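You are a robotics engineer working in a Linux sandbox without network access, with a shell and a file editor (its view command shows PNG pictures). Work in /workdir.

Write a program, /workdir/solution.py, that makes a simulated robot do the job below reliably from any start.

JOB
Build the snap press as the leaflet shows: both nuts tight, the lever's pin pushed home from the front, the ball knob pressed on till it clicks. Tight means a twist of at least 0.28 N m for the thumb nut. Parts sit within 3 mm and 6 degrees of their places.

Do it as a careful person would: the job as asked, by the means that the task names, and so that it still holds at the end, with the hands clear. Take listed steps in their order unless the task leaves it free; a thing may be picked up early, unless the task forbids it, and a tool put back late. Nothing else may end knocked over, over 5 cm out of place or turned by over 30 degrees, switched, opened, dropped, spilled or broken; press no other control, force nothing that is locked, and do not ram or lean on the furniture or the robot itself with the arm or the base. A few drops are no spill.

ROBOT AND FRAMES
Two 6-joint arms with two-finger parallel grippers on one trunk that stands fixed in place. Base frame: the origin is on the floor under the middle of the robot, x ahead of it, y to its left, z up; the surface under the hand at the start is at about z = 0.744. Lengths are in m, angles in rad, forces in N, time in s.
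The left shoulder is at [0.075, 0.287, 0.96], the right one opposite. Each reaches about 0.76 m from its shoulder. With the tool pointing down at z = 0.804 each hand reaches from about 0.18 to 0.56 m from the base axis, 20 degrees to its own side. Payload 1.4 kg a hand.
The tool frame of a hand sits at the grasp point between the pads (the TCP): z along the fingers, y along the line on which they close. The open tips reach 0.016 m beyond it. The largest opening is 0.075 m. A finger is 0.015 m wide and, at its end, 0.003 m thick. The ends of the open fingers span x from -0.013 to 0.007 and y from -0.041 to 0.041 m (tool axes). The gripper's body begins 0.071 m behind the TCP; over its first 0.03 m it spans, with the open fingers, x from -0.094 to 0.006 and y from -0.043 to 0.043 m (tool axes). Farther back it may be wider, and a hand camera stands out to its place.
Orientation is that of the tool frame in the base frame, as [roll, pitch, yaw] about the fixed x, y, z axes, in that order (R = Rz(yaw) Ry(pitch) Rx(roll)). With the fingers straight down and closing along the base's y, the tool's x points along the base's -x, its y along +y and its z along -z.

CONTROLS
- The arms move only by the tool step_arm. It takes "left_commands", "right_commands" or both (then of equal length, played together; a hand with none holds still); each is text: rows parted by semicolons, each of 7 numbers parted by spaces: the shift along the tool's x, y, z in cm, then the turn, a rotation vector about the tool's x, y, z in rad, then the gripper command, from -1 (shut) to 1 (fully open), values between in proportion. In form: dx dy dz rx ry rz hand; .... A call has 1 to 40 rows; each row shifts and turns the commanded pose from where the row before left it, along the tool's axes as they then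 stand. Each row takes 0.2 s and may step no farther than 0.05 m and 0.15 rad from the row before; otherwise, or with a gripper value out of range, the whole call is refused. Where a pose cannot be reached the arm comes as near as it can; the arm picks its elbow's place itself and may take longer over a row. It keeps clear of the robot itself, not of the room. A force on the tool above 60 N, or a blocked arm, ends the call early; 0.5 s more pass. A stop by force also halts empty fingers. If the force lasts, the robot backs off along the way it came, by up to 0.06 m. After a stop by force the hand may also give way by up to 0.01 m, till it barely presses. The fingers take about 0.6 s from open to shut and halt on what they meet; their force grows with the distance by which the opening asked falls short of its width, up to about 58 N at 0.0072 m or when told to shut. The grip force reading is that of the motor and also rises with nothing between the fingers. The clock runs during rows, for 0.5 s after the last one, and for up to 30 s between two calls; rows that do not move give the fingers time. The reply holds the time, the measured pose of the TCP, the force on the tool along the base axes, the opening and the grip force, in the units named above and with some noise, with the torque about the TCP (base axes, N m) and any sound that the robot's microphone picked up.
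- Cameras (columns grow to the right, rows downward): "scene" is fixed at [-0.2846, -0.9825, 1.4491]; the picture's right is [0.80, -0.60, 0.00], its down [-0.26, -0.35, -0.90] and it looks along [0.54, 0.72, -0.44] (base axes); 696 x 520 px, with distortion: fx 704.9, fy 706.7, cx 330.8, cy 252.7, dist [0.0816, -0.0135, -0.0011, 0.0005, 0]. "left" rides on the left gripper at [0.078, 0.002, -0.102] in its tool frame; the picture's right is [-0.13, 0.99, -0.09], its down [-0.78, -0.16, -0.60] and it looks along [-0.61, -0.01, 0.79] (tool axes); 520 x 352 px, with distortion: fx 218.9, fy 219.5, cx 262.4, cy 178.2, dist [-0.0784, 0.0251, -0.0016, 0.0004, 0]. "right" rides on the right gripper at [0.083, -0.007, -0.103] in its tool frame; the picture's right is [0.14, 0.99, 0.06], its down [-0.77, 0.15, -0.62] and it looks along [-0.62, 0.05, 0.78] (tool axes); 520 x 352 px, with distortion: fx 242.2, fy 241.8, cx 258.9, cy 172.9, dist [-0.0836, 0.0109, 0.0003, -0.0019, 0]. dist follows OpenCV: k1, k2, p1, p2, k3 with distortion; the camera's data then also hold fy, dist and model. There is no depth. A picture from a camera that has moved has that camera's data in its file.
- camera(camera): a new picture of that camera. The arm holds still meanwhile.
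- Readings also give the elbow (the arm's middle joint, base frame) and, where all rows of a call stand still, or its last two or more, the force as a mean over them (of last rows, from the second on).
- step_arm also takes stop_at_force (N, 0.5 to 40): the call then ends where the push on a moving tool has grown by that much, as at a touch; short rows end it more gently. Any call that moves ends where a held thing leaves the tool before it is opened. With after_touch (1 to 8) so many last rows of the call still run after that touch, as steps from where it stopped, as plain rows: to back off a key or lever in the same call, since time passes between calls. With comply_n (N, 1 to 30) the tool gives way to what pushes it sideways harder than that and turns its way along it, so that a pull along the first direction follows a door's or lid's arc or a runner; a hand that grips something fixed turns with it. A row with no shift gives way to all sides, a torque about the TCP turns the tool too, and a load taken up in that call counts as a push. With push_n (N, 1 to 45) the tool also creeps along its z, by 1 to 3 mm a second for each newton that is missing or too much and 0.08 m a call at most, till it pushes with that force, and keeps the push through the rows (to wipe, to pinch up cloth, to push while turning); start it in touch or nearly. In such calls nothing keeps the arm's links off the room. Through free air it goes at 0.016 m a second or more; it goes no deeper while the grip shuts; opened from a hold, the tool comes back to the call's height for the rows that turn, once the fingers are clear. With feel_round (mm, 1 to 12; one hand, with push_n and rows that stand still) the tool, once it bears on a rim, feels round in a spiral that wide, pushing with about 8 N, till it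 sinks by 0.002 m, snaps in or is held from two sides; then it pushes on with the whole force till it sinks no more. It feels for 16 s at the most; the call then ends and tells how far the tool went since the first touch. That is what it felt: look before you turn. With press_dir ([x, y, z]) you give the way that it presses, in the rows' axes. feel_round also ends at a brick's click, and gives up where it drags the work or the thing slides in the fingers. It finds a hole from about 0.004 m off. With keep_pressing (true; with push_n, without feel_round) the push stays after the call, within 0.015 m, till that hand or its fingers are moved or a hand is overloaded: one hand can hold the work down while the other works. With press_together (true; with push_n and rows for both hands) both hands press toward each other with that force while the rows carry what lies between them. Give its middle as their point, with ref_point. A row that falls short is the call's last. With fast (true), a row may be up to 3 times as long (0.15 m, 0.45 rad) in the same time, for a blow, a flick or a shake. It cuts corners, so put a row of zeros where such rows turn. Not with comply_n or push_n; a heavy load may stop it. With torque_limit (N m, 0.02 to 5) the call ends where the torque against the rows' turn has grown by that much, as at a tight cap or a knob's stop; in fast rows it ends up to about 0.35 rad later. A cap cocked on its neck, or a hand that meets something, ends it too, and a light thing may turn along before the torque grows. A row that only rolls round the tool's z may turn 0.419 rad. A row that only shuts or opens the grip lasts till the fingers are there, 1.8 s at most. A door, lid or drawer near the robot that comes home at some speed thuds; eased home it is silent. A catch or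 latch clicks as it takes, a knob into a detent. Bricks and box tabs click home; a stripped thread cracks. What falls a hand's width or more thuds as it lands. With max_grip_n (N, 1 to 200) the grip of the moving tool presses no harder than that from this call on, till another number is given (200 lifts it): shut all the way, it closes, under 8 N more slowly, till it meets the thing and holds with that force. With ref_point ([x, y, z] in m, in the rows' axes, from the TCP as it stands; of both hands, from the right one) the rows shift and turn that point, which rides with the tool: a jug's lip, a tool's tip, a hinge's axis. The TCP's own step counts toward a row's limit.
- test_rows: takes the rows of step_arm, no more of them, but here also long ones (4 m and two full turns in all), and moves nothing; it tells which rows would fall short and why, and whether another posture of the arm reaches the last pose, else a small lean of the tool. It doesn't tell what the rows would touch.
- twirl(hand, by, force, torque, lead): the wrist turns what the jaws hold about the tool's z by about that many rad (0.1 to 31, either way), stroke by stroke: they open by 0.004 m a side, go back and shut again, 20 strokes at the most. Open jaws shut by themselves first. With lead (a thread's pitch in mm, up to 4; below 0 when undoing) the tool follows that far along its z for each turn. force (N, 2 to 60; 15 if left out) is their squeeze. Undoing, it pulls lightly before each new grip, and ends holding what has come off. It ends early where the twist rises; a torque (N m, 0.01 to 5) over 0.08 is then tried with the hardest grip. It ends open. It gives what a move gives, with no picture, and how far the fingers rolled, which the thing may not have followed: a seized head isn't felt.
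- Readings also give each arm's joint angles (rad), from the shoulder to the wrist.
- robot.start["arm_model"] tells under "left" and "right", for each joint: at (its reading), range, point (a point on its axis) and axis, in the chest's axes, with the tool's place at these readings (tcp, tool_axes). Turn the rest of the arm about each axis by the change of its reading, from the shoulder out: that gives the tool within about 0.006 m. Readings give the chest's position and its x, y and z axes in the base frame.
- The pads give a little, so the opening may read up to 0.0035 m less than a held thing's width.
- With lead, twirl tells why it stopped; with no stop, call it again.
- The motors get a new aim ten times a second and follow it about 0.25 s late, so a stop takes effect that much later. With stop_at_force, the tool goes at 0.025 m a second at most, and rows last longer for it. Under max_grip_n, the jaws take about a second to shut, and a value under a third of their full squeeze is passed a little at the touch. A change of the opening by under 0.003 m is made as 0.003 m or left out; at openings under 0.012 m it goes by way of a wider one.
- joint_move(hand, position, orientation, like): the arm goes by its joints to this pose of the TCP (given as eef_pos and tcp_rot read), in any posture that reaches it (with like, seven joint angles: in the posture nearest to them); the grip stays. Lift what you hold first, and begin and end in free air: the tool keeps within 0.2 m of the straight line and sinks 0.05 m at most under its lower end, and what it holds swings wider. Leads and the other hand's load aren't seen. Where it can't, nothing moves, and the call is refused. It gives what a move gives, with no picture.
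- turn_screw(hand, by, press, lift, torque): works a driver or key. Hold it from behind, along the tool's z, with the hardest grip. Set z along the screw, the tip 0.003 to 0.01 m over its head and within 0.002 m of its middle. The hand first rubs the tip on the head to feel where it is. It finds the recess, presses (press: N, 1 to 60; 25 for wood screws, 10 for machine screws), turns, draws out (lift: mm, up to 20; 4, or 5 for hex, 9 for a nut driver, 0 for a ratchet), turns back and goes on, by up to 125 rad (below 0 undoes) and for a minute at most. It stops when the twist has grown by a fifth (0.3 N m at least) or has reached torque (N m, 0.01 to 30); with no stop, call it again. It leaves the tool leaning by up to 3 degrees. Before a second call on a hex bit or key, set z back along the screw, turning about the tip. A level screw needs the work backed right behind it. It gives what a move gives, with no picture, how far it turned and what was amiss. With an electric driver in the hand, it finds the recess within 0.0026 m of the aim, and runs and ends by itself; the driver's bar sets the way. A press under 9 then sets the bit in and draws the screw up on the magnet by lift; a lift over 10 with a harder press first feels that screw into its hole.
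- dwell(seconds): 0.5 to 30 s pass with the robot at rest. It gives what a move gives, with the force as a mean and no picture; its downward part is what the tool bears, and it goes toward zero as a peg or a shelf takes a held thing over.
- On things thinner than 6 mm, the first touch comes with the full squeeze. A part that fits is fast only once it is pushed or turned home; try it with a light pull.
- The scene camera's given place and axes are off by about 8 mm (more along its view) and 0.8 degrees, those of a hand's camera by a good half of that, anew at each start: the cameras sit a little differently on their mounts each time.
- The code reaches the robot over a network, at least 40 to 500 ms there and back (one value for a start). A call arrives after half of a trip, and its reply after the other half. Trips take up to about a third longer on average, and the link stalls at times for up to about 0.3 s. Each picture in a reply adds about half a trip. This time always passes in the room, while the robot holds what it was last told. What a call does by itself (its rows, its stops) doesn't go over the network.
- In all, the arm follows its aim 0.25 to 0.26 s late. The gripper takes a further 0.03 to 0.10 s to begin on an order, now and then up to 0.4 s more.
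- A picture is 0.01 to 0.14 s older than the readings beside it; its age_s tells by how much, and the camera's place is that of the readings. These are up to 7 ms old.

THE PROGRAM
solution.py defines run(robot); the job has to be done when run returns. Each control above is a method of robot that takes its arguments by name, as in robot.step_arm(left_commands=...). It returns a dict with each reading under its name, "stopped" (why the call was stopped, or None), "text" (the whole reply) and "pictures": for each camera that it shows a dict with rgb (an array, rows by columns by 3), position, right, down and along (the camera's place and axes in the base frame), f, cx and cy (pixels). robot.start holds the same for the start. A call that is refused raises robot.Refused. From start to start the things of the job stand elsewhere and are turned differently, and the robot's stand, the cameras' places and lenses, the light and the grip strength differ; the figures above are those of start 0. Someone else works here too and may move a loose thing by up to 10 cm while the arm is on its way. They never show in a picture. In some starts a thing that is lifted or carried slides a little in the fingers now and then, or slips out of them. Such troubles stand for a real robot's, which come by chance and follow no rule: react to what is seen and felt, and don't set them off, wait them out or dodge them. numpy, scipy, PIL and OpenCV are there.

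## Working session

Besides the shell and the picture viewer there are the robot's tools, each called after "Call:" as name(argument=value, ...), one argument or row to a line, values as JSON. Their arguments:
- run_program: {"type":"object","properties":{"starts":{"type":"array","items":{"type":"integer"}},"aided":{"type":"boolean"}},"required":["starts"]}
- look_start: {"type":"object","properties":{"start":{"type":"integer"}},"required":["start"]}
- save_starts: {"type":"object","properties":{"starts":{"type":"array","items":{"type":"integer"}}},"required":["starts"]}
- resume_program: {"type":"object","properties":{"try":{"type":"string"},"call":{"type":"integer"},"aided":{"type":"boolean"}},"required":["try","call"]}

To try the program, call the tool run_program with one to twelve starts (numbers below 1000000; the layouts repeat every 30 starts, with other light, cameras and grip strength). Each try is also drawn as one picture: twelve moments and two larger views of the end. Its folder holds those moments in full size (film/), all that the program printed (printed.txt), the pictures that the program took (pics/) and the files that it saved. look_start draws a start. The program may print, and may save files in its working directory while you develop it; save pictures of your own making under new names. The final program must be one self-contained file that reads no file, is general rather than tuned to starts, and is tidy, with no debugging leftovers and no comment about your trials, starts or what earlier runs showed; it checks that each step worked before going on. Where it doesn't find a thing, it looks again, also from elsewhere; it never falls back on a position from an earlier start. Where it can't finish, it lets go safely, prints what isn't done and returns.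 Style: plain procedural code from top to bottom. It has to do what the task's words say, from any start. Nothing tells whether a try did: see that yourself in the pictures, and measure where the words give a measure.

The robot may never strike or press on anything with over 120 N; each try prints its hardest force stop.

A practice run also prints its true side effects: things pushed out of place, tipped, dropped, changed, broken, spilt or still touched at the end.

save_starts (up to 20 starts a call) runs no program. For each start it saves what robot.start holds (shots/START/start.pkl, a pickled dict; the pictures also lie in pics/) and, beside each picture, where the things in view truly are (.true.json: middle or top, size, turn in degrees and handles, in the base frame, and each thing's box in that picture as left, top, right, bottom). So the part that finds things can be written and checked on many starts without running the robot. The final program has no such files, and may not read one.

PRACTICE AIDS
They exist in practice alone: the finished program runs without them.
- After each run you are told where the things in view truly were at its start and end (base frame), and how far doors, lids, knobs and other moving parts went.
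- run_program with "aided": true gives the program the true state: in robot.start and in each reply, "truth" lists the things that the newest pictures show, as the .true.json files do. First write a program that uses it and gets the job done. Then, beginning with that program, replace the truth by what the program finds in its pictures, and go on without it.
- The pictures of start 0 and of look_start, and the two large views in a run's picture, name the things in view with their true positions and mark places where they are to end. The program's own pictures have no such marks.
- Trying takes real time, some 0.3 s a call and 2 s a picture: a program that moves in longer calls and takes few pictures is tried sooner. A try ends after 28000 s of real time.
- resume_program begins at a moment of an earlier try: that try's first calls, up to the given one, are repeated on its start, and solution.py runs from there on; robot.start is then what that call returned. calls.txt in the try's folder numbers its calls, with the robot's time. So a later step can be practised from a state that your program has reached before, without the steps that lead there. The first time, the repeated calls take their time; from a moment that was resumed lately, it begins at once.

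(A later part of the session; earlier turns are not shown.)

```bash
cd /workdir; cat src/k_fitting.py src/l_nuts.py src/m_job.py
```

```text
# ---------------------------------------------------------------- fitting parts
# The joints stick and slip by more than the parts' clearance. So a part is leaned, set down short of
# its opening and dragged across it: its edge dips in, and the opening guides it.

PEGS = ('lower die', 'ram', 'lever', 'pin')
# These have entered if they go so deep under no more than such a push.
PRESS_FITS = {'pin': (0.005, 22), 'knob': (0.011, 8)}
LEAN = 5 * DEG
# The die table goes corner first, the knob downward: the lever would give way to any other side.
WAYS_ACROSS = {'die table': turn(EZ, (45, 135, 225, 315)), 'knob': turn(EZ, (75, 90, 105))}


def over_seat(name, offset, lean=(0, 0, 0)):
    return tool_for(name, seat_of(name) @ leading_end(name) @ pose(offset, lean) @ inverse(leading_end(name)))


def move_part(name, offset, lean=(0, 0, 0), force=None):
    hand, point = things[name]['hand'], (frame_of(name) @ leading_end(name))[:3, 3]
    glide(hand, over_seat(name, offset, lean), 0.004, None if force is None else torques_for(hand, point, seat_of(name)[:3, :3] @ force))
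    print('      ', (np.array(offset) * 1000).round(1), force, (offset_of(name) * 1000).round(1), rel(name)[3:].round(1), arms[hand]['force'])
    return offset_of(name)


def ways_across(name, mouth):
    """The directions in which a part can be dragged, each with its lean, the best first."""
    hand, kind = things[name]['hand'], kind_of(name)
    ways = WAYS_ACROSS.get(kind, ROUND[::2] if PINCHES[kind][0] is ROUND else TWO_WAYS)[:, :3, 0]
    leans = np.cross(EZ, ways) * (LEAN if kind in PEGS else -LEAN)
    joints = joints_wanted(hand, over_seat(name, mouth * EZ, leans))
    gaps = gaps_of(hand, joints, arms[hand]['width'], [name])[0].min(1)
    in_plane = np.abs(ways @ (inverse(things[name]['frame'])[:3, 1]))
    order = np.argsort(in_plane - 10 * np.minimum(room_to_move(joints), 0.1) - 300 * np.minimum(gaps, 0.003))
    return [(ways[k], leans[k]) for k in order[:4] if k == order[0] or room_to_move(joints[k]) > -0.05]


def drag_in(name, mouth, way, lean, hands):
    side, hover = np.cross(EZ, way), (mouth + 0.004) * EZ - 0.003 * way
    move_part(name, offset_of(name) * (1, 1, 0) + (mouth + 0.008) * EZ, lean, np.zeros(3))
    move_part(name, hover + 0.002 * EZ, lean)
    watch(name, hands)
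    for _ in range(6):
        miss = move_part(name, hover, lean) - hover
        if abs(miss @ side) < 0.0006 and length(miss) < 0.002:
            break
    aside = np.zeros(3)
    for step in range(9):
        offset = move_part(name, (mouth - 0.001) * EZ + (step - 3) * MM * way + aside, lean, 0.45 * step * way - 2.5 * EZ)
        aside -= 0.5 * side * (offset @ side)
        if offset[2] < mouth - 0.004 or offset @ way > 0.003:
            break
    if length(offset[:2]) > (0.008 if name == 'pin' or offset[2] < mouth - 0.004 else 0.005):
        return False
    if name == 'pin':
        move_part(name, offset - 0.002 * EZ, lean, 0.2 * step * way - 7 * EZ)
    if name in PRESS_FITS:
        depth, most = PRESS_FITS[name]
        return press_in(name, mouth - depth, most)
    return start_thread(name, mouth) if kind_of(name) == 'nut' else sink(name, mouth - 0.009, 3)


def sink(name, level, tries):
    """Lowers a part that has found its opening, rocking it and pressing harder where it sticks."""
    offset, stuck = offset_of(name), 0
    centre, lowest = np.clip(offset[:2], -0.001, 0.001), offset[2]
    while offset[2] > level + 0.002 and stuck < tries:
        rock = min(stuck, 3) * np.array([np.cos(2.4 * stuck), np.sin(2.4 * stuck), (-1) ** stuck])
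        offset = move_part(name, (*centre, max(level, offset[2] - 0.015)), rock * DEG, rock * (0.4, 0.4, 0) - 1.5 * stuck * EZ)
        stuck, lowest = (0, offset[2]) if offset[2] < lowest - 0.0015 else (stuck + 1, lowest)
    return stuck < tries


def press_in(name, level, most):
    """Pushes a tight part in as far as a level or a click, rocking it and pushing harder where it sticks."""
    offset = offset_of(name)
    push, centre, astray = (7, offset[:2] / 2, 0.009) if name == 'pin' else (4, np.zeros(2), 0.014)
    for step in range(30):
        if offset[2] < level or push > most or length(offset[:2]) > astray or things[name]['fast']:
            break
        rock = 1.2 * DEG * np.array([np.cos(2.4 * step), np.sin(2.4 * step), (-1) ** step]) * (offset[2] > 0.003)
        before, offset = offset, move_part(name, (*centre, offset[2] - 0.002), rock, -push * np.r_[(offset[:2] - centre) / 0.1, 1])
        push += most if state['readings']['stopped'] else 3 * (offset[2] > before[2] - 0.001)
    return offset[2] < level or things[name]['fast']


def call_other_eye(name, mouths):
    """Brings the other hand's camera to where the part goes in; gives the hands that see it."""
    hand, form = things[name]['hand'], things[name]['shape']
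    other = OTHER[hand]
    points = apply(seat_of(name) @ shift(z=mouths[-1] + 0.008), form['rim'][form['rim'][:, 2] < form['low'][2] + 20, :3] * MM)
    tools = over_seat(name, np.outer(np.linspace(0, mouths[0] + 0.02, 4), EZ))
    beside = joints_wanted(hand, np.array([*tools, backed_off(tools[0], 0.035)]))
    return [hand] + [other] * face(other, points, 0.12 + form['high'][1] * 0.5 * MM, [camera_frame(hand)], [name], beside)


def insert(name):
    """Brings a held part over its seat and into each opening on its way; gives the hands that see it."""
    hand, mouths, outside = things[name]['hand'], np.array(SEATS[name][2]) * things[name]['size'] * MM, not is_engaged(name)
    things[name]['tried'].append(over_seat(name, np.zeros(3)))
    park(OTHER[hand])
    if outside:
        go(hand, joints_wanted(hand, over_seat(name, (mouths[0] + 0.018) * EZ)))
    hands = [hand, OTHER[hand]] if name == 'pin' else call_other_eye(name, mouths)
    watch(name, hands)
    if outside:
        move_part(name, (mouths[0] + 0.008) * EZ)
    for mouth in mouths[kind_of(name) in ('spring', 'guide bar'):]:
        ways = ways_across(name, mouth)
        for attempt in range(7):
            if attempt == 6 or not sink(name, mouth + 0.008, 6):
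                draw_back(name)
                raise Trouble('the %s does not go in' % name)
            if not attempt and offset_of(name)[2] < mouth - 0.006 or drag_in(name, mouth, *ways[attempt % len(ways)], hands):
                break
        print('entered', name, attempt + 1)
    return hands


def draw_back(name):
    """Draws a part out of its seat, pulling harder while it sticks."""
    level = (SEATS[name][2][0] + 20) * MM
    for pull in range(1, 20, 3):
        if move_part(name, offset_of(name) * (1, 1, 0) + level * EZ, force=pull * EZ)[2] > level - 0.014:
            break


# ---------------------------------------------------------------- the nuts

TIGHT = 0.28
PITCH = 1.25
STEP = 7.5
STROKE = turn(EZ, -np.arange(0, 600, STEP))


def widest_stroke(name, holds):
    """Of the holds (hand, grasp, width), the hand that turns a nut farthest at one go, and its tool poses in the seat's frame."""
    strokes = []
    for hand, grasp, width in holds:
        tools = STROKE @ grasp
        costs = cost_of(name, hand, seat_of(name) @ tools, np.full(len(tools), width + 3 * JAW_PLAY), 0.02 * EZ)
        for limit in (1.2, 5):
            for run in np.split(np.arange(len(tools)), np.flatnonzero(costs > limit)):
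                if len(run) > 3:
                    strokes.append((len(run) / limit * (limit + 0.8 - costs[run[1:]].mean()) / limit, hand, tools[run[1:]]))
    if not strokes:
        raise Trouble('no hand can turn the ' + name)
    return max(strokes, key=lambda stroke: stroke[0])[1:]


def start_thread(name, mouth):
    """Turns a nut on a little and tries it with a light pull."""
    for angle in (0, -15, -30):
        low = move_part(name, (mouth - 0.003) * EZ, angle * DEG * EZ, -2.5 * EZ)
    high = move_part(name, low + 0.004 * EZ, -30 * DEG * EZ, 3.5 * EZ)
    return high[2] < low[2] + 0.0025 and length(high[:2]) < 0.006


def tighten(name):
    """Runs a nut down with a grip that slips on it once it is snug, then twists it tight with the full grip."""
    hand, tools = widest_stroke(name, [(hand, *hold) for hand in HANDS for hold in zip(*grasps_of(name, hand)[:2])])
    arm, size, snug = arms[hand], things[name]['size'] * MM, False
    width, height = 28 * size, max(offset_of(name)[2], 0)
    print('tighten', name, hand, len(tools), round(np.arccos(-tools[0, 2, 2]) / DEG), round(height * 1000, 1))
    park(OTHER[hand])
    arm['opening'] = width + 3 * JAW_PLAY
    go(hand, joints_wanted(hand, backed_off(seat_of(name) @ shift(z=height) @ tools[0], 0.035)))
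    if look(hand)['seen'].get(name, 1) < 0.2:
        things[name]['lost'] = True
        raise Trouble('the %s is not to be seen on its stud' % name)
    for _ in range(int(16 * 360 / STEP / (len(tools) - 1))):
        stroke = seat_of(name) @ shift(z=max(height, 0) + 0.001) @ tools
        glide(hand, stroke[0], 0.006)
        set_jaws(hand, 0 if snug else width - 0.003)
        if arm['width'] < width - 0.005:
            break
        for part in np.array_split(stroke[1:], len(stroke) - 1 if snug else 1):
            kept_hold = follow(hand, joints_wanted(hand, part), np.zeros(6))
            height -= len(part) * STEP / 360 * PITCH * size
            twist, squeeze = arm['torque'][2], arm['squeeze']
            print('      stroke %.1f mm %.2f Nm' % (height * 1000, twist), arm['width'], arm['squeeze'], arm['force'])
            if twist > 2 * TIGHT:
                break
        if snug and twist > 2 * TIGHT:
            things[name]['fast'] = True
            break
        set_jaws(hand, width + 3 * JAW_PLAY)
        follow(hand, joints_wanted(hand, stroke[::-1]))
        snug = twist > 0.6 * TIGHT or height < -0.0015 or not kept_hold or squeeze < 2
    withdraw(hand, width + 3 * JAW_PLAY)
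    find_in_seat(name, [look(hand, ['base', 'head'])], things[name]['fast'])


# ---------------------------------------------------------------- the job


def set_in(name):
    take(name)
    hands = insert(name)
    sink(name, 0, 8)
    move_part(name, offset_of(name) - 0.002 * EZ, force=-2 * EZ)
    watch(name, hands)
    if np.max(np.abs(offset_of(name) + 0.002 * EZ) - (0.004, 0.004, 0.006)) > 0 and len(things[name]['tried']) % 3:
        draw_back(name)
        raise Trouble('the %s does not go home' % name)
    find_in_seat(name, let_go(name, hands))


def screw_on(name):
    if things[name]['hand'] or things[name]['lost'] or not is_engaged(name):
        take(name)
        hand = things[name]['hand']
        _, tools = widest_stroke(name, [(hand, inverse(things[name]['frame']), arms[hand]['width'])])
        things[name]['frame'] = inverse(tools[max(len(tools) // 2 - 2, 0)])
        if not find_in_seat(name, let_go(name, insert(name))):
            raise Trouble('the %s is not to be seen on its stud' % name)
    tighten(name)


def bed_down(lever, hands):
    """Pushes the lever onto the floor of the clevis and against its end wall, where the holes are in line."""
    for push in (1.5, 3, 5):
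        move_part(lever, (0, 0.005, 0.012), force=np.zeros(3))
        move_part(lever, (0, 0.005, -0.001), force=-push * EZ)
        sink(lever, 0.001, 4)
        move_part(lever, (0, -0.003, -0.001), force=(0, -push - 0.5, -1))
        watch(lever, hands)
        print('   place', rel(lever).round(1))
        if (np.abs(offset_of(lever)) < (0.004, 0.004, 0.003)).all():
            return
    draw_back(lever)
    raise Trouble('the lever does not go home')


def hinge(lever, pin):
    """One hand holds the lever in the clevis while the other pushes the pin home."""
    if not (length(offset_of(lever)) < 0.006 and is_engaged(pin) and offset_of(pin)[2] < 0.015):
        if is_engaged(pin):
            take(pin)
            draw_back(pin)
        take(lever)
        bed_down(lever, insert(lever))
        take(pin)
        if not things[lever]['hand']:
            raise Trouble('the lever had to be set aside for the pin')
        insert(pin)
    take(pin)
    for most in (28, 40):
        press_in(pin, -0.01, most)
        move_part(pin, offset_of(pin) * EZ, force=np.zeros(3))
        watch(pin, HANDS)
        print('   pressed', rel(pin).round(1))
        if offset_of(pin)[2] > 0.015:
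            raise Trouble('the pin does not pass the lever')
        if offset_of(pin)[2] < 0.0005:
            break
    shots = sum((let_go(name, [things[name]['hand']]) for name in (pin, lever) if things[name]['hand']), [])
    find_in_seat(pin, shots)
    find_in_seat(lever, shots)


def bore_evidence(shot, frames):
    """How much a picture speaks for each frame of the knob, by a dark spot where its bore would be; 0 where it does not show."""
    seen_as = inverse(shot['camera']) @ frames
    points = apply(seen_as, np.vstack([radius * spokes(0, EZ) for radius in (0.003, 0.007)]))
    pixels = points[..., :2] / points[..., 2:] * shot['f'] + CANVAS / 2
    bore, rim = np.split(np.log(np.maximum(sample(shot['rgb'], pixels)[..., 0], 0) + 5), 2, 1)
    hidden = depth_behind(shot['camera'][:3, 3], frames[:, :3, 3], shot['grippers'], 3) > 0
    facing = (unit(seen_as[:, :3, 3]) * seen_as[:, :3, 2]).sum(1) > 0.35
    return (np.percentile(rim, 25, 1) - np.percentile(bore, 75, 1) - 0.15) * (facing & ~hidden & sample(shot['valid'], pixels).all(1))


def find_bore(name):
    """Shows a knob that may have rolled to the other hand's camera, till its bore is seen."""
    hand, thing = things[name]['hand'], things[name]
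    turns = scaled(shift(z=13.8) @ pose(rotvec=Rotation.random(6000, 0).as_rotvec()) @ shift(z=-13.8), thing['size'])
    evidence = bore_evidence(look(hand), frame_of(name) @ turns)
    for roll in (90, -90, 0, 60, -60):
        if evidence.max() > 0.2:
            break
        park(OTHER[hand])
        go(hand, joints_for(hand, shift(0.42, 0, 1.04) @ pointing(-50 * np.sign(FOOT[hand][1]), 85, roll)))
        if face(OTHER[hand], (frame_of(name) @ turns[np.argsort(-evidence)[:600]] @ shift(z=-0.003))[:, :3, 3], 0.13):
            evidence += bore_evidence(look(OTHER[hand]), frame_of(name) @ turns)
    print('bore', evidence.max().round(2), np.round(np.arccos(turns[evidence.argmax(), 2, 2]) / DEG), (evidence == 0).mean().round(2))
    thing['frame'] = thing['frame'] @ turns[(evidence + 0.03 * turns[:, 2, 2]).argmax()]
    loosen(name, doubt_of(1, 1, 4, 4))


def knob_swing():
    return (inverse(seat_of('lever')) @ frame_of('knob'))[0, 3]


def press_on(name):
    """Presses the knob on till it clicks, and leaves the lever in the middle of its sideways play."""
    if 'taken from' in things[name] and not is_engaged(name):
        if not things[name]['hand']:
            pick_up(name, hold_for(name))
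        find_bore(name)
    take(name)
    hand, hands = things[name]['hand'], insert(name)
    clicked = press_in(name, -0.012, 44) and things[name]['fast']
    move_part(name, offset_of(name) * EZ, force=np.zeros(3))
    if not clicked:
        draw_back(name)
        raise Trouble('the knob does not click')
    aim = arms[hand]['tool']
    for _ in range(6):
        watch(name, hands)
        print('   swing %.1f' % (knob_swing() * 1000))
        if abs(knob_swing()) < 0.001:
            break
        aim = pose(-np.clip(0.7 * knob_swing(), -0.003, 0.003) * seat_of('lever')[:3, 0]) @ aim
        glide(hand, aim, 0.004, np.zeros(6))
    loosen('lever', LEVER_PLAY)
    find_in_seat(name, let_go(name, hands))


def is_done(name):
    thing = things[name]
    seated = not thing['lost'] and not thing['hand'] and is_engaged(name) and offset_of(name)[2] < (0.003 if kind_of(name) in ('head', 'nut') else 0.002)
    return seated and (thing['fast'] or kind_of(name) not in ('nut', 'knob')) and (name != 'knob' or abs(knob_swing()) < 0.0025)


def carry_out(step, *names):
    """Repeats a step, now and then with a fresh grasp, till its parts are seen in their seats."""
    for attempt in range(14):
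        try:
            empty_hands(names)
            for name in names:
                if attempt % 4 == 3 and things[name]['hand'] and not is_engaged(name):
                    set_aside(name, 30)
            for other in SEATS:
                if things[other]['lost']:
                    seek(other)
            if all(map(is_done, names)):
                for name in names:
                    print('DONE', name, rel(name).round(1))
                    believe_on(name, *SEATS[name][:2], doubt_of(0.3, 0.3, 2, 2) if name == 'lever' else doubt_of(0.3, 0.3, 0.3, 0.3))
                    things[name]['built'] = True
                return
            step(*names)
        except Trouble as trouble:
            print('Trying again:', trouble)
    raise Trouble('the %s cannot be fitted' % names[-1])


def stand_clear(hand):
    for _ in range(3):
        try:
            for name in held_by(hand):
                if is_engaged(name):
                    let_go(name, [])
                else:
                    set_aside(name)
            park(hand)
            return
        except (Trouble, state['robot'].Refused) as trouble:
            print('The %s hand is not clear yet: %s' % (hand, trouble))


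STEPS = [(set_in, name) for name in list(SEATS)[:8]] + [(screw_on, 'nut 1'), (screw_on, 'nut 2'), (hinge, 'lever', 'pin'), (press_on, 'knob')]


def run(robot):
    begin(robot)
    try:
        survey()
        for step in STEPS:
            carry_out(*step)
        print('The press is built.')
    except (Trouble, robot.Refused) as trouble:
        print('Stopped:', trouble)
        print('Not fitted:', ', '.join(name for name in SEATS if not things.get(name, {}).get('built')))
    if 'base' in things:
        stand_clear('right')
        stand_clear('left')
```

```bash
cd /workdir; cat src/h_grasps.py
```

```text
# ---------------------------------------------------------------- grasps

PAD = 0.01
ROUND = turn(EZ, np.arange(0, 360, 15))
TWO_WAYS = turn(EZ, [0, 180])
# For each kind: the turns that leave it as it is, and its pinches as (point in mm, closing axis, width, cost).
PINCHES = {
    'die table': (TWO_WAYS, [((0, y, 10), EX, 52, abs(y) / 60) for y in (0, 14, -14, 28, -28)]
                  + [((x, 28.2, z), EY, 27.5, z / 16) for x, z in ((0, 10.5), (3.5, 12), (-3.5, 12))]),
    'lower die': (ROUND, [((0, 0, 9.5), EX, 22, 0), ((0, 0, 5), EX, 22, 0.5), ((0, 0, 12), EX, 22, 0.5), ((0, 0, -9), EX, 11.5, 1),
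                          ((0, 0, -1), EZ, 24, 3)]),
    'fence': (TWO_WAYS, [((0, y, 23), EX, 16, abs(y) / 60) for y in (0, 16, -16, 32, -32)]
              + [((0, y, 13.5), EZ, 27, 0.5) for y in (0, 25)]),
    'spring': (ROUND, [((0, 0, 36), EX, 20.4, 0), ((0, 0, 43), EX, 20.4, 0.3), ((0, 0, 12), EX, 20.4, 3), ((0, 0, 25), EZ, 50, 5)]),
    'guide bar': (TWO_WAYS, [((0, y, z), EX, 30, abs(y) / 60 + z / 30) for y in (0, 20, -20, 40, -40) for z in (4, 10)]
                  + [((0, y, 6), EZ, 12, 1) for y in (18, -18)]),
    'ram': (ROUND, [((0, 0, 42), EX, 12, 0), ((0, 0, 54), EX, 12, 0.3), ((0, 3, 36), EX, 12, 0.6), ((0, 0, 4), EX, 20, 3)]),
    'head': (pose()[None], [((0, y, z), EX, 30, abs(y + 5) / 60 + z / 60) for y in (-45, -25, -5, 15, 35) for z in (4, 10)]
             + [((0, -25, 46), EX, 24, 0.2)] + [((x, -25, 51), EY, 24, 0.2 + abs(x) / 20) for x in (0, 6, -6)]
             + [((0, y, 7), EZ, 14, 0.6) for y in (10, 30)]),
    'nut': (ROUND, [((0, 0, 10), EX, 28, 0), ((5, 0, 6.5), EZ, 13, 4)]),
    'lever': (turn(EY, [0, 180]), [((0, y, z), axis, width, abs(y - 62) / 80 + z / 6)
                                   for y in (45, 62, 80, 98) for z, axis, width in ((0, EX, 10), (5, EX, 10), (0, EZ, 18))]),
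    'pin': (ROUND, [((0, 0, 9.5), EX, 17.5, 0), ((0, 0, 12.5), EX, 17.5, 0.5), ((0, 0, -17), EX, 7.6, 2)]),
    'knob': (ROUND, [((0, 0, 11.5), EX, 33.2, 0), ((0, 0, 14), EX, 33.2, 0.4)]),
}
# For each part, in the leaflet's order: what it sits on, its place there, and the heights over
# that place (mm) at which it has to find an opening on its way down.
SEATS = {
    'die table': ('base', shift(z=17), (14,)),
    'lower die': ('base', shift(z=31), (13,)),
    'fence': ('base', shift(39, 0, 17), (18,)),
    'spring 1': ('base', shift(0, 70, 17), (110, 85)),
    'spring 2': ('base', shift(0, -70, 17), (110, 85)),
    'guide bar': ('base', shift(z=67), (60, 35)),
    'ram': ('guide bar', shift(z=12), (26,)),
    'head': ('base', shift(z=102), (39, 25)),
    'nut 1': ('base', shift(0, 70, 116), (12,)),
    'nut 2': ('base', shift(0, -70, 116), (12,)),
    'lever': ('head', pose(PIVOT), (20,)),
    'pin': ('head', pose(PIVOT) @ shift(x=-12) @ turn(EY, -90), (27,)),
    'knob': ('lever', shift(y=138) @ turn(EX, -90), (20,)),
}
ON_PEGS = {'lower die': 13, 'ram': 26, 'pin': 27, 'spring': 6, 'nut': 6}
NEVER_STAND = {'lower die': 68, 'ram': 94, 'pin': 90}
HINGE_HANDS = {'lever': 'left', 'pin': 'right'}
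JAW_PLAY = 0.005
PASSING, DARING = 12, 7
SWIVELS = (0, 10, -10, 20, -20, 30, -30, 45, -45, 55, -55)
SKEWS = {'die table': (SWIVELS, (0,)), 'fence': (SWIVELS, (0, 14, -14, 26, -26))}


def fingers_clear(name, hand, tools, openings):
    """How far the open gripper keeps from a thing at these poses in its frame."""
    size = things[name]['size'] * MM
    centres, radii = gripper_beads(hand, openings)
    return (distance_to(things[name]['shape']['solids'], apply(tools, centres) / size) * size - radii).min(1)


def grasps_of(name, hand):
    """Tool poses in the thing's frame, with their widths and costs."""
    size = things[name]['size'] * MM
    symmetries, pinches = PINCHES[kind_of(name)]
    which, flip, tilt = grid(range(len(pinches)), (0,) if symmetries is ROUND else (0, 180), np.arange(0, 360, 7.5))
    points, axes, widths, costs = [np.array(column, float)[which] for column in zip(*pinches)]
    tools = pose(points * size, np.cross(EY, axes) * np.pi / 2) @ turn(EZ, flip) @ turn(EY, tilt) @ shift(z=-PAD)
    free = fingers_clear(name, hand, tools, widths * size + 2 * JAW_PLAY) > 0.001
    return tools[free], widths[free] * size, costs[free]


def backed_off(tools, distance):
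    upward = EZ - tools[..., :3, 1] * tools[..., 2, 1:2]
    return pose(distance * unit(0.5 * upward - tools[..., :3, 2])) @ tools


def rest_posture(hand):
    return arms[hand]['joints'] if any(map(is_engaged, held_by(hand))) else PARKED[hand]


def postures_meanwhile(hand, name):
    """Where an arm is while the other brings a part to its seat: at rest, or at the hinge with its other part."""
    for held in set(held_by(hand)) - {name}:
        return joints_wanted(hand, over_seat(held, np.outer((0, 0.03), EZ)))
    if name == 'lever' and hand == HINGE_HANDS['pin']:
        (costs,), (tools,) = costs_at('pin', hand, seat_of('pin')[None], np.zeros(3), *grasps_of('pin', hand)[:2])
        return joints_wanted(hand, tools[[costs.argmin()]])
    return rest_posture(hand)[None]


def cost_of(name, hand, tools, openings, lifts, beside=None):
    """How hard it is to reach tool poses with open fingers, and to raise the thing by lifts from there."""
    ease = np.minimum((0.3 - tools[:, 2, 2]) * 5, 1)
    beside = rest_posture(OTHER[hand])[None] if beside is None else beside
    stages = [tools, backed_off(tools, 0.035), pose(lifts) @ tools]
    possible = np.flatnonzero(ease > 0)
    for stage in stages:
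        ease[possible] = np.minimum(ease[possible], room_to_move(joints_wanted(hand, stage[possible])) / 0.15)
        possible = np.flatnonzero(ease > 0)
    for stage in stages:
        for part in np.array_split(possible, len(possible) // 1500 + 1) if len(possible) else ():
            gaps, radii = gaps_of(hand, joints_wanted(hand, stage[part]), openings[part], [name] + held_by(hand), beside)
            ease[part] = np.minimum(ease[part], (gaps / np.minimum(radii, 0.015)).min(1))
        possible = np.flatnonzero(ease > 0)
    facing = (tools[:, :2, 0] * unit(tools[:, :2, 3] - FOOT[hand][:2])).sum(1)
    return np.where(ease > 0, 0.5 / np.maximum(ease, 0.01) - 0.5 + 0.6 * (1 + tools[:, 2, 2]) + 0.1 * (1 + facing), np.inf)


def costs_at(name, hand, frames, rise, grasps, widths, beside=None):
    """The cost of each grasp with the thing at each frame, and the tool poses that go with it."""
    tools = (frames[:, None] @ PINCHES[kind_of(name)][0])[:, None] @ grasps[:, None]
    openings = np.broadcast_to(widths[:, None] + 2 * JAW_PLAY, tools.shape[:3])
    costs = cost_of(name, hand, tools.reshape(-1, 4, 4), openings.ravel(), rise, beside).reshape(tools.shape[:3])
    for tried in things[name]['tried']:
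        costs += 1.5 * ((np.abs(tools - tried) * (1, 1, 1, 10)).max((-2, -1)) < 0.3)
    return costs.min(2), np.take_along_axis(tools, costs.argmin(2)[..., None, None, None], 2)[:, :, 0]


def seat_of(name):
    return placed(*SEATS[name][:2])


def leading_end(name):
    return scaled(shift(z=things[name]['shape']['low'][2]), things[name]['size'])


def offset_of(name):
    """How far the leading end of a part is from its place, in the seat's axes."""
    return (inverse(seat_of(name) @ leading_end(name)) @ frame_of(name) @ leading_end(name))[:3, 3]


def is_engaged(name):
    """Whether a part has entered the opening that leads to its seat."""
    offset = offset_of(name)
    return length(offset[:2]) < 0.008 and -0.01 < offset[2] < SEATS[name][2][0] * MM and frame_of(name)[:3, 2] @ seat_of(name)[:3, 2] > 0.95


def costs_at_seat(name, hand, grasps, widths):
    seat, rise = seat_of(name), (SEATS[name][2][0] + (20 if name == 'pin' else 10)) * MM
    costs, tools = costs_at(name, hand, seat[None], seat[:3, 2] * rise, grasps, widths, postures_meanwhile(OTHER[hand], name))
    return costs[0] + (0 if HINGE_HANDS.get(name, hand) == hand else np.inf), tools[0]


def lift_for(name):
    return EZ * (ON_PEGS.get(kind_of(name), 0) + 15) * MM * (not is_engaged(name))


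def resting_places(name):
    """Frames in which the thing could be set down on a free part of the table."""
    kind, thing = kind_of(name), things[name]
    count = len(PINCHES[kind][0])
    x, y = grid(np.arange(-0.14, 0.15, 0.02), np.arange(-0.46, 0.45, 0.02))
    x, y = x + RANDOM.uniform(-0.01, 0.01, len(x)), y + RANDOM.uniform(-0.01, 0.01, len(x))
    up, yaws = frame_of(name)[2, :3], turn(EZ, np.arange(0, 360, 30))
    if kind in NEVER_STAND:
        stances = list(yaws @ turn(EX, NEVER_STAND[kind]))
    else:
        stances = list(yaws[:12 if kind == 'lever' else -(-12 // count)])
        stances += list(yaws @ turn(EY, -90 * np.sign(up[0]))) * bool(abs(up[0]) > 0.8 and count < 3)
    places = []
    for rest in np.array(stances) @ pose(-thing['shape']['middle'] * MM):
        frames = frame_of('base') @ shift(x, y, -thing_beads(name, rest)[0][:, 2].min()) @ rest
        centres, radii = thing_beads(name, frames)
        room = np.minimum(gaps_to_room(centres, radii, [name], floor=False), apply(inverse(frame_of('base')), centres)[..., 0] - TABLE_FRONT).min(1)
        reach = np.sort([length(frames[:, :2, 3] - at[:2]) for at in FOOT.values()], 0)
        merit = np.where(room > 0.012, 8 * room - np.abs(reach[0] - 0.38) - 0.5 * np.abs(reach[1] - 0.38), -1)
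        places += list(frames[best_apart(merit, np.c_[x, y] / 0.06, 8 if len(stances) == 1 else 3)])
    return np.array(places).reshape(-1, 4, 4)


def onward_costs(name, regrasp, aside=False):
    """For each hand its grasps, their widths and what it costs to reach the seat with them; also
    resting places and what it costs to reach the seat from these."""
    options, places = {}, resting_places(name) if regrasp else np.zeros((0, 4, 4))
    for hand in HANDS:
        grasps, widths, costs = grasps_of(name, hand)
        if set(held_by(hand)) <= {name}:
            options[hand] = dict(grasps=grasps, widths=widths, own=costs, onward=2 * (costs + costs_at_seat(name, hand, grasps, widths)[0]))
    from_place = np.full(len(places), np.inf)
    if len(places):
        at_place = {hand: costs_at(name, hand, places, 0.02 * EZ, option['grasps'], option['widths'])[0] for hand, option in options.items()}
        for toll in (0, 0, np.inf if aside else 0):
            from_place = 2 + np.min([(at_place[hand] + option['onward']).min(1) for hand, option in options.items()], 0)
            for hand, option in options.items():
                option['onward'] = np.minimum(option['onward'] + toll, option['own'] + (at_place[hand] + from_place[:, None]).min(0))
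    return options, places, from_place


def first_hold(name, hand, option, darings=(0,), swivels=(0,), leans=(0,)):
    """A hand's best hold on a thing where it lies. Fingers that come askew turn the thing into line as they shut;
    daring ones open less and reach less deep."""
    frame, symmetries = frame_of(name), PINCHES[kind_of(name)][0]
    which, turned, daring, swivel, lean = grid(range(len(option['grasps'])), range(len(symmetries)), darings, swivels, leans)
    grasps, widths, skew = symmetries[turned] @ option['grasps'][which], option['widths'][which], np.hypot(swivel, lean) * DEG
    tools = frame @ grasps @ shift(z=PAD)
    turns = (np.outer(swivel, EZ) + lean[:, None] * np.cross(tools[:, :3, 1], EZ)) * DEG
    tools = nudged(tools, np.c_[0 * turns, turns]) @ shift(z=-PAD)
    openings = np.minimum((widths + 2 * JAW_PLAY - 0.006 * daring + 0.02 * np.sin(skew)) / np.cos(skew), OPEN)
    deeper = shift(z=widths / 2 * np.tan(np.abs(lean) * DEG) - 0.0035 * daring)
    tools, grasps = tools @ deeper, grasps @ deeper
    costs = cost_of(name, hand, tools, openings, lift_for(name)) + option['onward'][which] + 6 * skew + DARING * daring
    for best in np.argsort(costs):
        entry = inverse(frame) @ tools[best]
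        swung = gaps_to_room(*thing_beads(name, np.array([frame, tools[best] @ inverse(grasps[best])])), [name], floor=False).min(1)
        if not skew[best] or np.isinf(costs[best]) or fingers_clear(name, hand, entry, openings[best]) > 0.0015 and swung[1] > min(swung[0], 0.002):
            return dict(cost=costs[best], hand=hand, grasp=grasps[best], width=widths[best], entry=entry, opening=openings[best])


def choose_grasp(name, aside=False):
    """The hold that best begins a thing's way to its seat; aside, that way leads by a resting place."""
    for regrasp in (aside, True):
        options = onward_costs(name, regrasp, aside)[0]
        options, variants = (with_passing(options), [(0, 1), *SKEWS.get(name, ())]) if regrasp else (options, ())
        hold = min((first_hold(name, hand, option, *variants) for hand, option in options.items()), key=lambda hold: hold['cost'])
        if hold['cost'] < 3 or regrasp:
            return hold


def with_passing(options):
    """The options if the part may also be passed to the other hand in the air."""
    rest = {hand: min(options[hand]['onward'].min(), 16) if hand in options else 6 for hand in HANDS}
    return {hand: dict(option, onward=np.minimum(option['onward'], PASSING + option['own'] + rest[OTHER[hand]]))
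            for hand, option in options.items()}


def meeting(name):
    """The posture in which a held part is best offered to the other hand, and that hand's hold on it."""
    giver, held, count = things[name]['hand'], things[name]['frame'], 40000
    taker, symmetries = OTHER[giver], PINCHES[kind_of(name)][0]
    option = with_passing(onward_costs(name, True)[0])[taker]
    which, turned = grid(range(len(option['grasps'])), range(len(symmetries)))
    grasps, widths = symmetries[turned] @ option['grasps'][which], option['widths'][which]
    ((fingers,), radii), (others, _) = gripper_beads(giver, arms[giver]['width'] + JAW_PLAY), gripper_beads(taker, widths + 3 * JAW_PLAY)
    apart = np.array([(cdist(centres, fingers) - radii - radii[:, None]).min() for centres in apply(held @ grasps, others)])
    costs = np.where(apart > 0.002, option['onward'][which] + 0.02 / np.clip(apart, 0.002, 0.015), 1000)
    picks = RANDOM.choice(np.argsort(costs)[:max((costs < 1000).sum(), 1)], count)
    given = pose(RANDOM.uniform((0.28, -0.1, 0.95), (0.46, 0.1, 1.15), (count, 3)))
    given = given @ pointing(*RANDOM.uniform((-120, 0, -110), (120, 105, 110), (count, 3)).T)
    taken = given @ held @ grasps[picks]
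    offers, takes = [joints_wanted(hand, np.stack([tools, backed_off(tools, 0.035)], 1)) for hand, tools in ((giver, given), (taker, taken))]
    room = np.minimum(room_to_move(offers), room_to_move(takes)).min(1)
    costs = np.where(room > 0.05, costs[picks] + 0.3 / np.clip(room, 0.05, 0.4), 1000)
    for k in np.argsort(costs)[:min((costs < 1000).sum(), 400)]:
        hold = dict(hand=taker, grasp=grasps[picks[k]], entry=grasps[picks[k]], width=widths[picks[k]], opening=widths[picks[k]] + 3 * JAW_PLAY)
        gaps, sizes = gaps_of(taker, takes[k], hold['opening'], [name], offers[k])
        if (gaps > 0.5 * sizes - 0.003).all() and gaps_to_room(*arm_beads(giver, offers[k], arms[giver]['width'])).min() > 0.02:
            print('meeting', name, giver, costs[k].round(1), option['onward'][which][picks[k]].round(1), (apart[picks[k]] * 1000).round(1), room[k].round(2))
            return offers[k, 0], hold
    return None, None
```

```bash
cd /workdir; cat tools/ed.py; cat src/e_search.py | sed -n 1,144p
```

```text
import glob
def sub(a,b,count=1):
    hits=[f for f in sorted(glob.glob('/workdir/src/*.py')) if a in open(f).read()]
    n=sum(open(f).read().count(a) for f in hits)
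    if n!=count: print('!! %d matches: %s'%(n,a[:70])); return
    for f in hits: s=open(f).read(); open(f,'w').write(s.replace(a,b))
def func(text):
    """replaces the top-level function of the same name"""
    import re
    text=text.strip('\n')+'\n\n\n'; name=re.match(r'def (\w+)',text).group(1)
    for f in sorted(glob.glob('/workdir/src/*.py')):
        s=open(f).read(); m=re.search(r'^def %s\(.*?(?=^\S|\Z)'%name,s,re.S|re.M)
        if m: open(f,'w').write(s[:m.start()]+text+s[m.end():]); return
    print('!! no function',name)
# ---------------------------------------------------------------- finding things

# How each kind may rest on the table (mm), and by how much its height, tilt and size may differ from that.
LYING = turn(EX, 90)
SEARCH_ROUNDS = ((3.5, 0.6, 40), (2.8, 0.7, 25), (2, 0.6, 16), (1.6, 0.45, 10), (1.3, 0.3, 7), (1, 0.2, 4), (0.8, 0.15, 3), (0.7, 0.08, 1))
ALIKE = {'yellow': 'wood'}
RESTS = {
    'base': ([pose()], (0.012, 3, 3, 0)),
    'leaflet': ([pose()], (0, 0, 0, 0.03)),
    'rack': ([pose()], (0.002, 0, 0, 0)),
    'peg board': ([pose()], (0.002, 0, 0, 0)),
    'parts board': ([pose()], (0.002, 0, 0, 0.05)),
    'other board': ([pose()], (0.002, 0, 0, 0.05)),
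    'die table': ([shift(z=2)], (0.004, 3, 3, 0)),
    'fence': ([pose(), shift(z=8) @ turn(EY, 90)], (0.002, 2, 2, 0)),
    'guide bar': ([shift(z=18), pose()], (0.003, 2, 1, 0)),
    'head': ([shift(z=9), shift(z=18) @ turn(EY, 90), shift(z=18) @ turn(EY, -90)], (0.008, 7, 4, 0)),
    'lever': ([shift(z=27), shift(z=9), shift(z=23) @ turn(EY, 90), shift(z=6) @ turn(EY, 90)], (0.003, 3, 2, 0)),
    'knob': ([pose()], (0.002, 0, 0, 0)),
    'lower die': ([shift(z=9) @ turn(EX, 68), shift(z=11) @ turn(EX, 180)], (0.003, 8, 0, 0)),
    'spring': ([pose(), shift(z=10) @ LYING], (0.004, 2, 2, 0)),
    'nut': ([pose(), shift(z=13) @ LYING], (0.004, 2, 2, 0)),
    'ram': ([shift(z=10) @ turn(EX, 94)], (0.003, 5, 0, 0)),
    'pin': ([shift(z=9) @ LYING], (0.003, 6, 0, 0)),
}


def prepare_search(shot, colour):
    """Marks what the known things hide, and which edges and colour they account for."""
    unlike = [name for name, thing in things.items() if thing['shape']['colour'] not in (colour, 'paper', ALIKE.get(colour))]
    shot['new colour'] = shot['colours'][colour] * np.where(depth_map(shot, all_bodies(unlike)) < 0.99, np.float32(0.5), 1)
    shot['depth'] = depth_map(shot, all_bodies() + shot['grippers']) * shot['clear']
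    known = np.zeros(CANVAS[::-1], np.uint8)
    for name in present():
        frame, size = inverse(shot['camera']) @ frame_of(name), things[name]['size']
        _, pixels, _, facing = outline(things[name]['shape']['edges'], frame, size, shot['f'])
        known[tuple(np.clip(pixels[facing].round(), 0, CANVAS - 1).astype(int).T[::-1])] = 1
    shot['new lines'] = shot['lines'] * (1 - np.float32(0.7) * cv2.dilate(known, np.ones((5, 5))))[..., None]


def in_the_open(points):
    """Whether points lie above the table and outside the easels of the leaflets, whose drawings look like the parts."""
    free = np.ones(points.shape[:-1], bool)
    for name in {'leaflet 1', 'leaflet 2'} & set(present()):
        x, y, z = np.moveaxis(apply(inverse(frame_of(name)), points) / (things[name]['size'] * MM), -1, 0)
        free &= (z > -3) & ((x < 0.57 * z + 3) | (np.abs(y) > 210))
    return free


def likeness(kind, shots, frames, sizes, blur=None, count=60):
    """How well a kind, set at each of the frames, agrees with the pictures in colour and (given a blur) in edges."""
    form, frames = SHAPES[kind], np.float32(frames)
    inside, edges = np.float32(form['inside'][:count // 6] * MM), np.float32(form['edges'][:count])
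    colour, colour_count, lines, line_count = 0, 0.5 * len(inside), 0, 0.4 * len(edges)
    for shot in shots:
        seen_as = np.float32(inverse(shot['camera'])) @ frames
        points = apply(seen_as, inside)
        pixels = points[..., :2] / np.maximum(points[..., 2:], 0.02) * shot['f'] + np.float32(CANVAS / 2)
        shown = points[..., 2] < sample(shot['depth'], pixels, cv2.INTER_NEAREST) + 0.015
        if not shown.any():
            continue
        colour += (sample(shot['new colour'], pixels) * shown).sum(1)
        colour_count += shown.sum(1)
        if blur:
            points, pixels, normals, shown = outline(edges, seen_as, sizes, shot['f'])
            shown &= points[..., 2] < sample(shot['depth'], pixels, cv2.INTER_NEAREST) + 0.015
            lines += ((sample(cv2.GaussianBlur(shot['new lines'], (0, 0), blur), pixels) * doubled(normals)).sum(2) * shown).sum(1)
            line_count += shown.sum(1)
    return (0.15 + 0.85 * colour / colour_count) * (lines / line_count if blur else 1) * in_the_open(apply(frames, inside)).mean(1) ** 4


def search(kind, shots, low, high, level, size, yaws=range(0, 360, 12), height=None, tumbled=False):
    """The frame, size and likeness of the best match of a kind in a rectangle. Tumbled, it may lie aslant on other things."""
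    rests, (rise, roll, pitch, growth) = RESTS[kind]
    if height:
        rests, rise, roll, pitch = [shift(z=height)], 0.001, 0, 0
    middle = pose(SHAPES[kind]['middle'] * MM)
    rests = scaled(np.array(rests), size) @ middle
    rests[:, :2, 3] = 0
    spots = shift(*RANDOM.uniform(low, high, (int(np.prod(np.subtract(high, low)) * 25000) + 200, 2)).T, level)
    if tumbled:
        tops = depth_behind(spots[0, :3, 3] + 20 * EZ, spots[:, :3, 3], all_bodies(('leaflet 1', 'leaflet 2')))
        spots, rise, roll, pitch = spots @ shift(z=tops * RANDOM.choice((0.5, 1), len(tops))), 0.008, 15, 15
    merit = likeness(kind, shots, spots @ turn(EZ, RANDOM.choice(yaws, len(spots))) @ rests[0] @ inverse(middle), size)
    spots = spots[best_apart(merit, spots[:, :2, 3] / 0.008, min(3000 // len(yaws), 400))]
    spot, yaw = grid(range(len(spots)), yaws)
    frames = spots[spot] @ turn(EZ, yaw) @ rests[np.maximum(RANDOM.integers(-1, len(rests), len(spot)), 0)]
    sizes, kept = np.full(len(frames), size), 0
    swing = min(0.008 / (length(SHAPES[kind]['high'] - SHAPES[kind]['low']) * MM / 2), 0.2)
    for blur, spread, count in SEARCH_ROUNDS:
        noise = RANDOM.normal(size=(len(frames), 7)) * [0.008, 0.008, rise, roll * DEG, pitch * DEG, swing, growth] * spread
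        noise[:kept] = 0
        frames = nudged(frames, noise[:, :6] * [1, 1, 1, 0, 0, 1]) @ pose(rotvec=noise[:, 3:6] * [1, 1, 0])
        frames[kept::7] = nudged(frames[kept::7], np.r_[np.zeros(5), np.pi * (len(yaws) > 20)])
        frames[kept:] = frames[kept:] @ shift(y=RANDOM.standard_cauchy(len(frames) - kept).clip(-10, 10) * 0.003 * spread)
        sizes = np.clip(sizes + noise[:, 6], size - 3 * growth, size + 3 * growth)
        merit = likeness(kind, shots, frames @ inverse(middle), sizes, blur, int(np.clip(220 / blur, 60, 220)))
        best = best_apart(merit, np.c_[frames[:, :2, 3] / 0.015, frames[:, :3, 1] * 5, frames[:, 2, 0] * 1.5], count)
        frames, sizes, kept = np.tile(frames[best], (800 // count, 1, 1)), np.tile(sizes[best], 800 // count), len(best)
    if not roll:
        frames[0, 2, 3] = level + rests[0, 2, 3]
    return frames[0] @ inverse(middle), sizes[0], merit.max()


def find(name, shots, low, high, **options):
    """Sets a thing at its best match in a rectangle, given from the middle of the base; gives the likeness."""
    base, kind = things['base'], kind_of(name)
    if name in things:
        things[name]['lost'] = True
    for shot in shots:
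        prepare_search(shot, SHAPES[kind]['colour'])
    middle = base['frame'][:2, 3]
    _, roll, _, growth = RESTS[kind][1]
    frame, size, merit = search(kind, shots, middle + low, middle + high, table_height(), 0.98 if growth else base['size'], **options)
    slopes = slopes_of('base', frame[:3, 3])
    slopes[6] *= not growth
    doubt = doubt_of(2, 0.3, 1, 0) if 'height' in options else doubt_of(3, 2 * (roll > 0), 0.4 * roll, 2, growth / 2)
    believe(name, frame, size, slopes, doubt_of(3, 3, 5, 5) if options.get('tumbled') else doubt)
    return merit


def find_base(hand, shots):
    """Finds the base while the arm's errors are still unknown, and takes their first measure from it."""
    found = []
    for shot in shots:
        shot['depth'], shot['new lines'], shot['new colour'] = np.float32(shot['clear']), shot['lines'], shot['colours']['green']
        found.append(search('base', [shot], (0.3, -0.2), (0.62, 0.32), 0.74, 0.97, yaws=(-9, -3, 3, 9)) + (shot,))
    frame, size, merit, shot = max(found, key=lambda entry: entry[2])
    if merit < 0.07:
        return False
    seen_as = inverse(shot['camera']) @ frame
    if 'base' not in things:
        believe('base', shift(*frame[:2, 3], 0.74), size, np.zeros((7, len(state['spread']))), doubt_of(50, 8, 0, 6, 0.03))
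    now = state['readings']
    take_readings(shot['readings'])
    frame = camera_frame(hand) @ scaled(seen_as, things['base']['size'] / size / MM)
    slopes = slopes_of('base') - camera_slopes(hand, frame[:3, 3])
    slopes[:3] -= np.outer(frame[:3, 3] - camera_frame(hand)[:3, 3], slopes[6])
    fuse(slopes[:6], difference(frame, frame_of('base')), doubt_of(3, 3, 1.5, 1.5)[:6])
    found = (fit_thing(shot, 'base') or 0) > 0.4
    take_readings(now)
    return found
```

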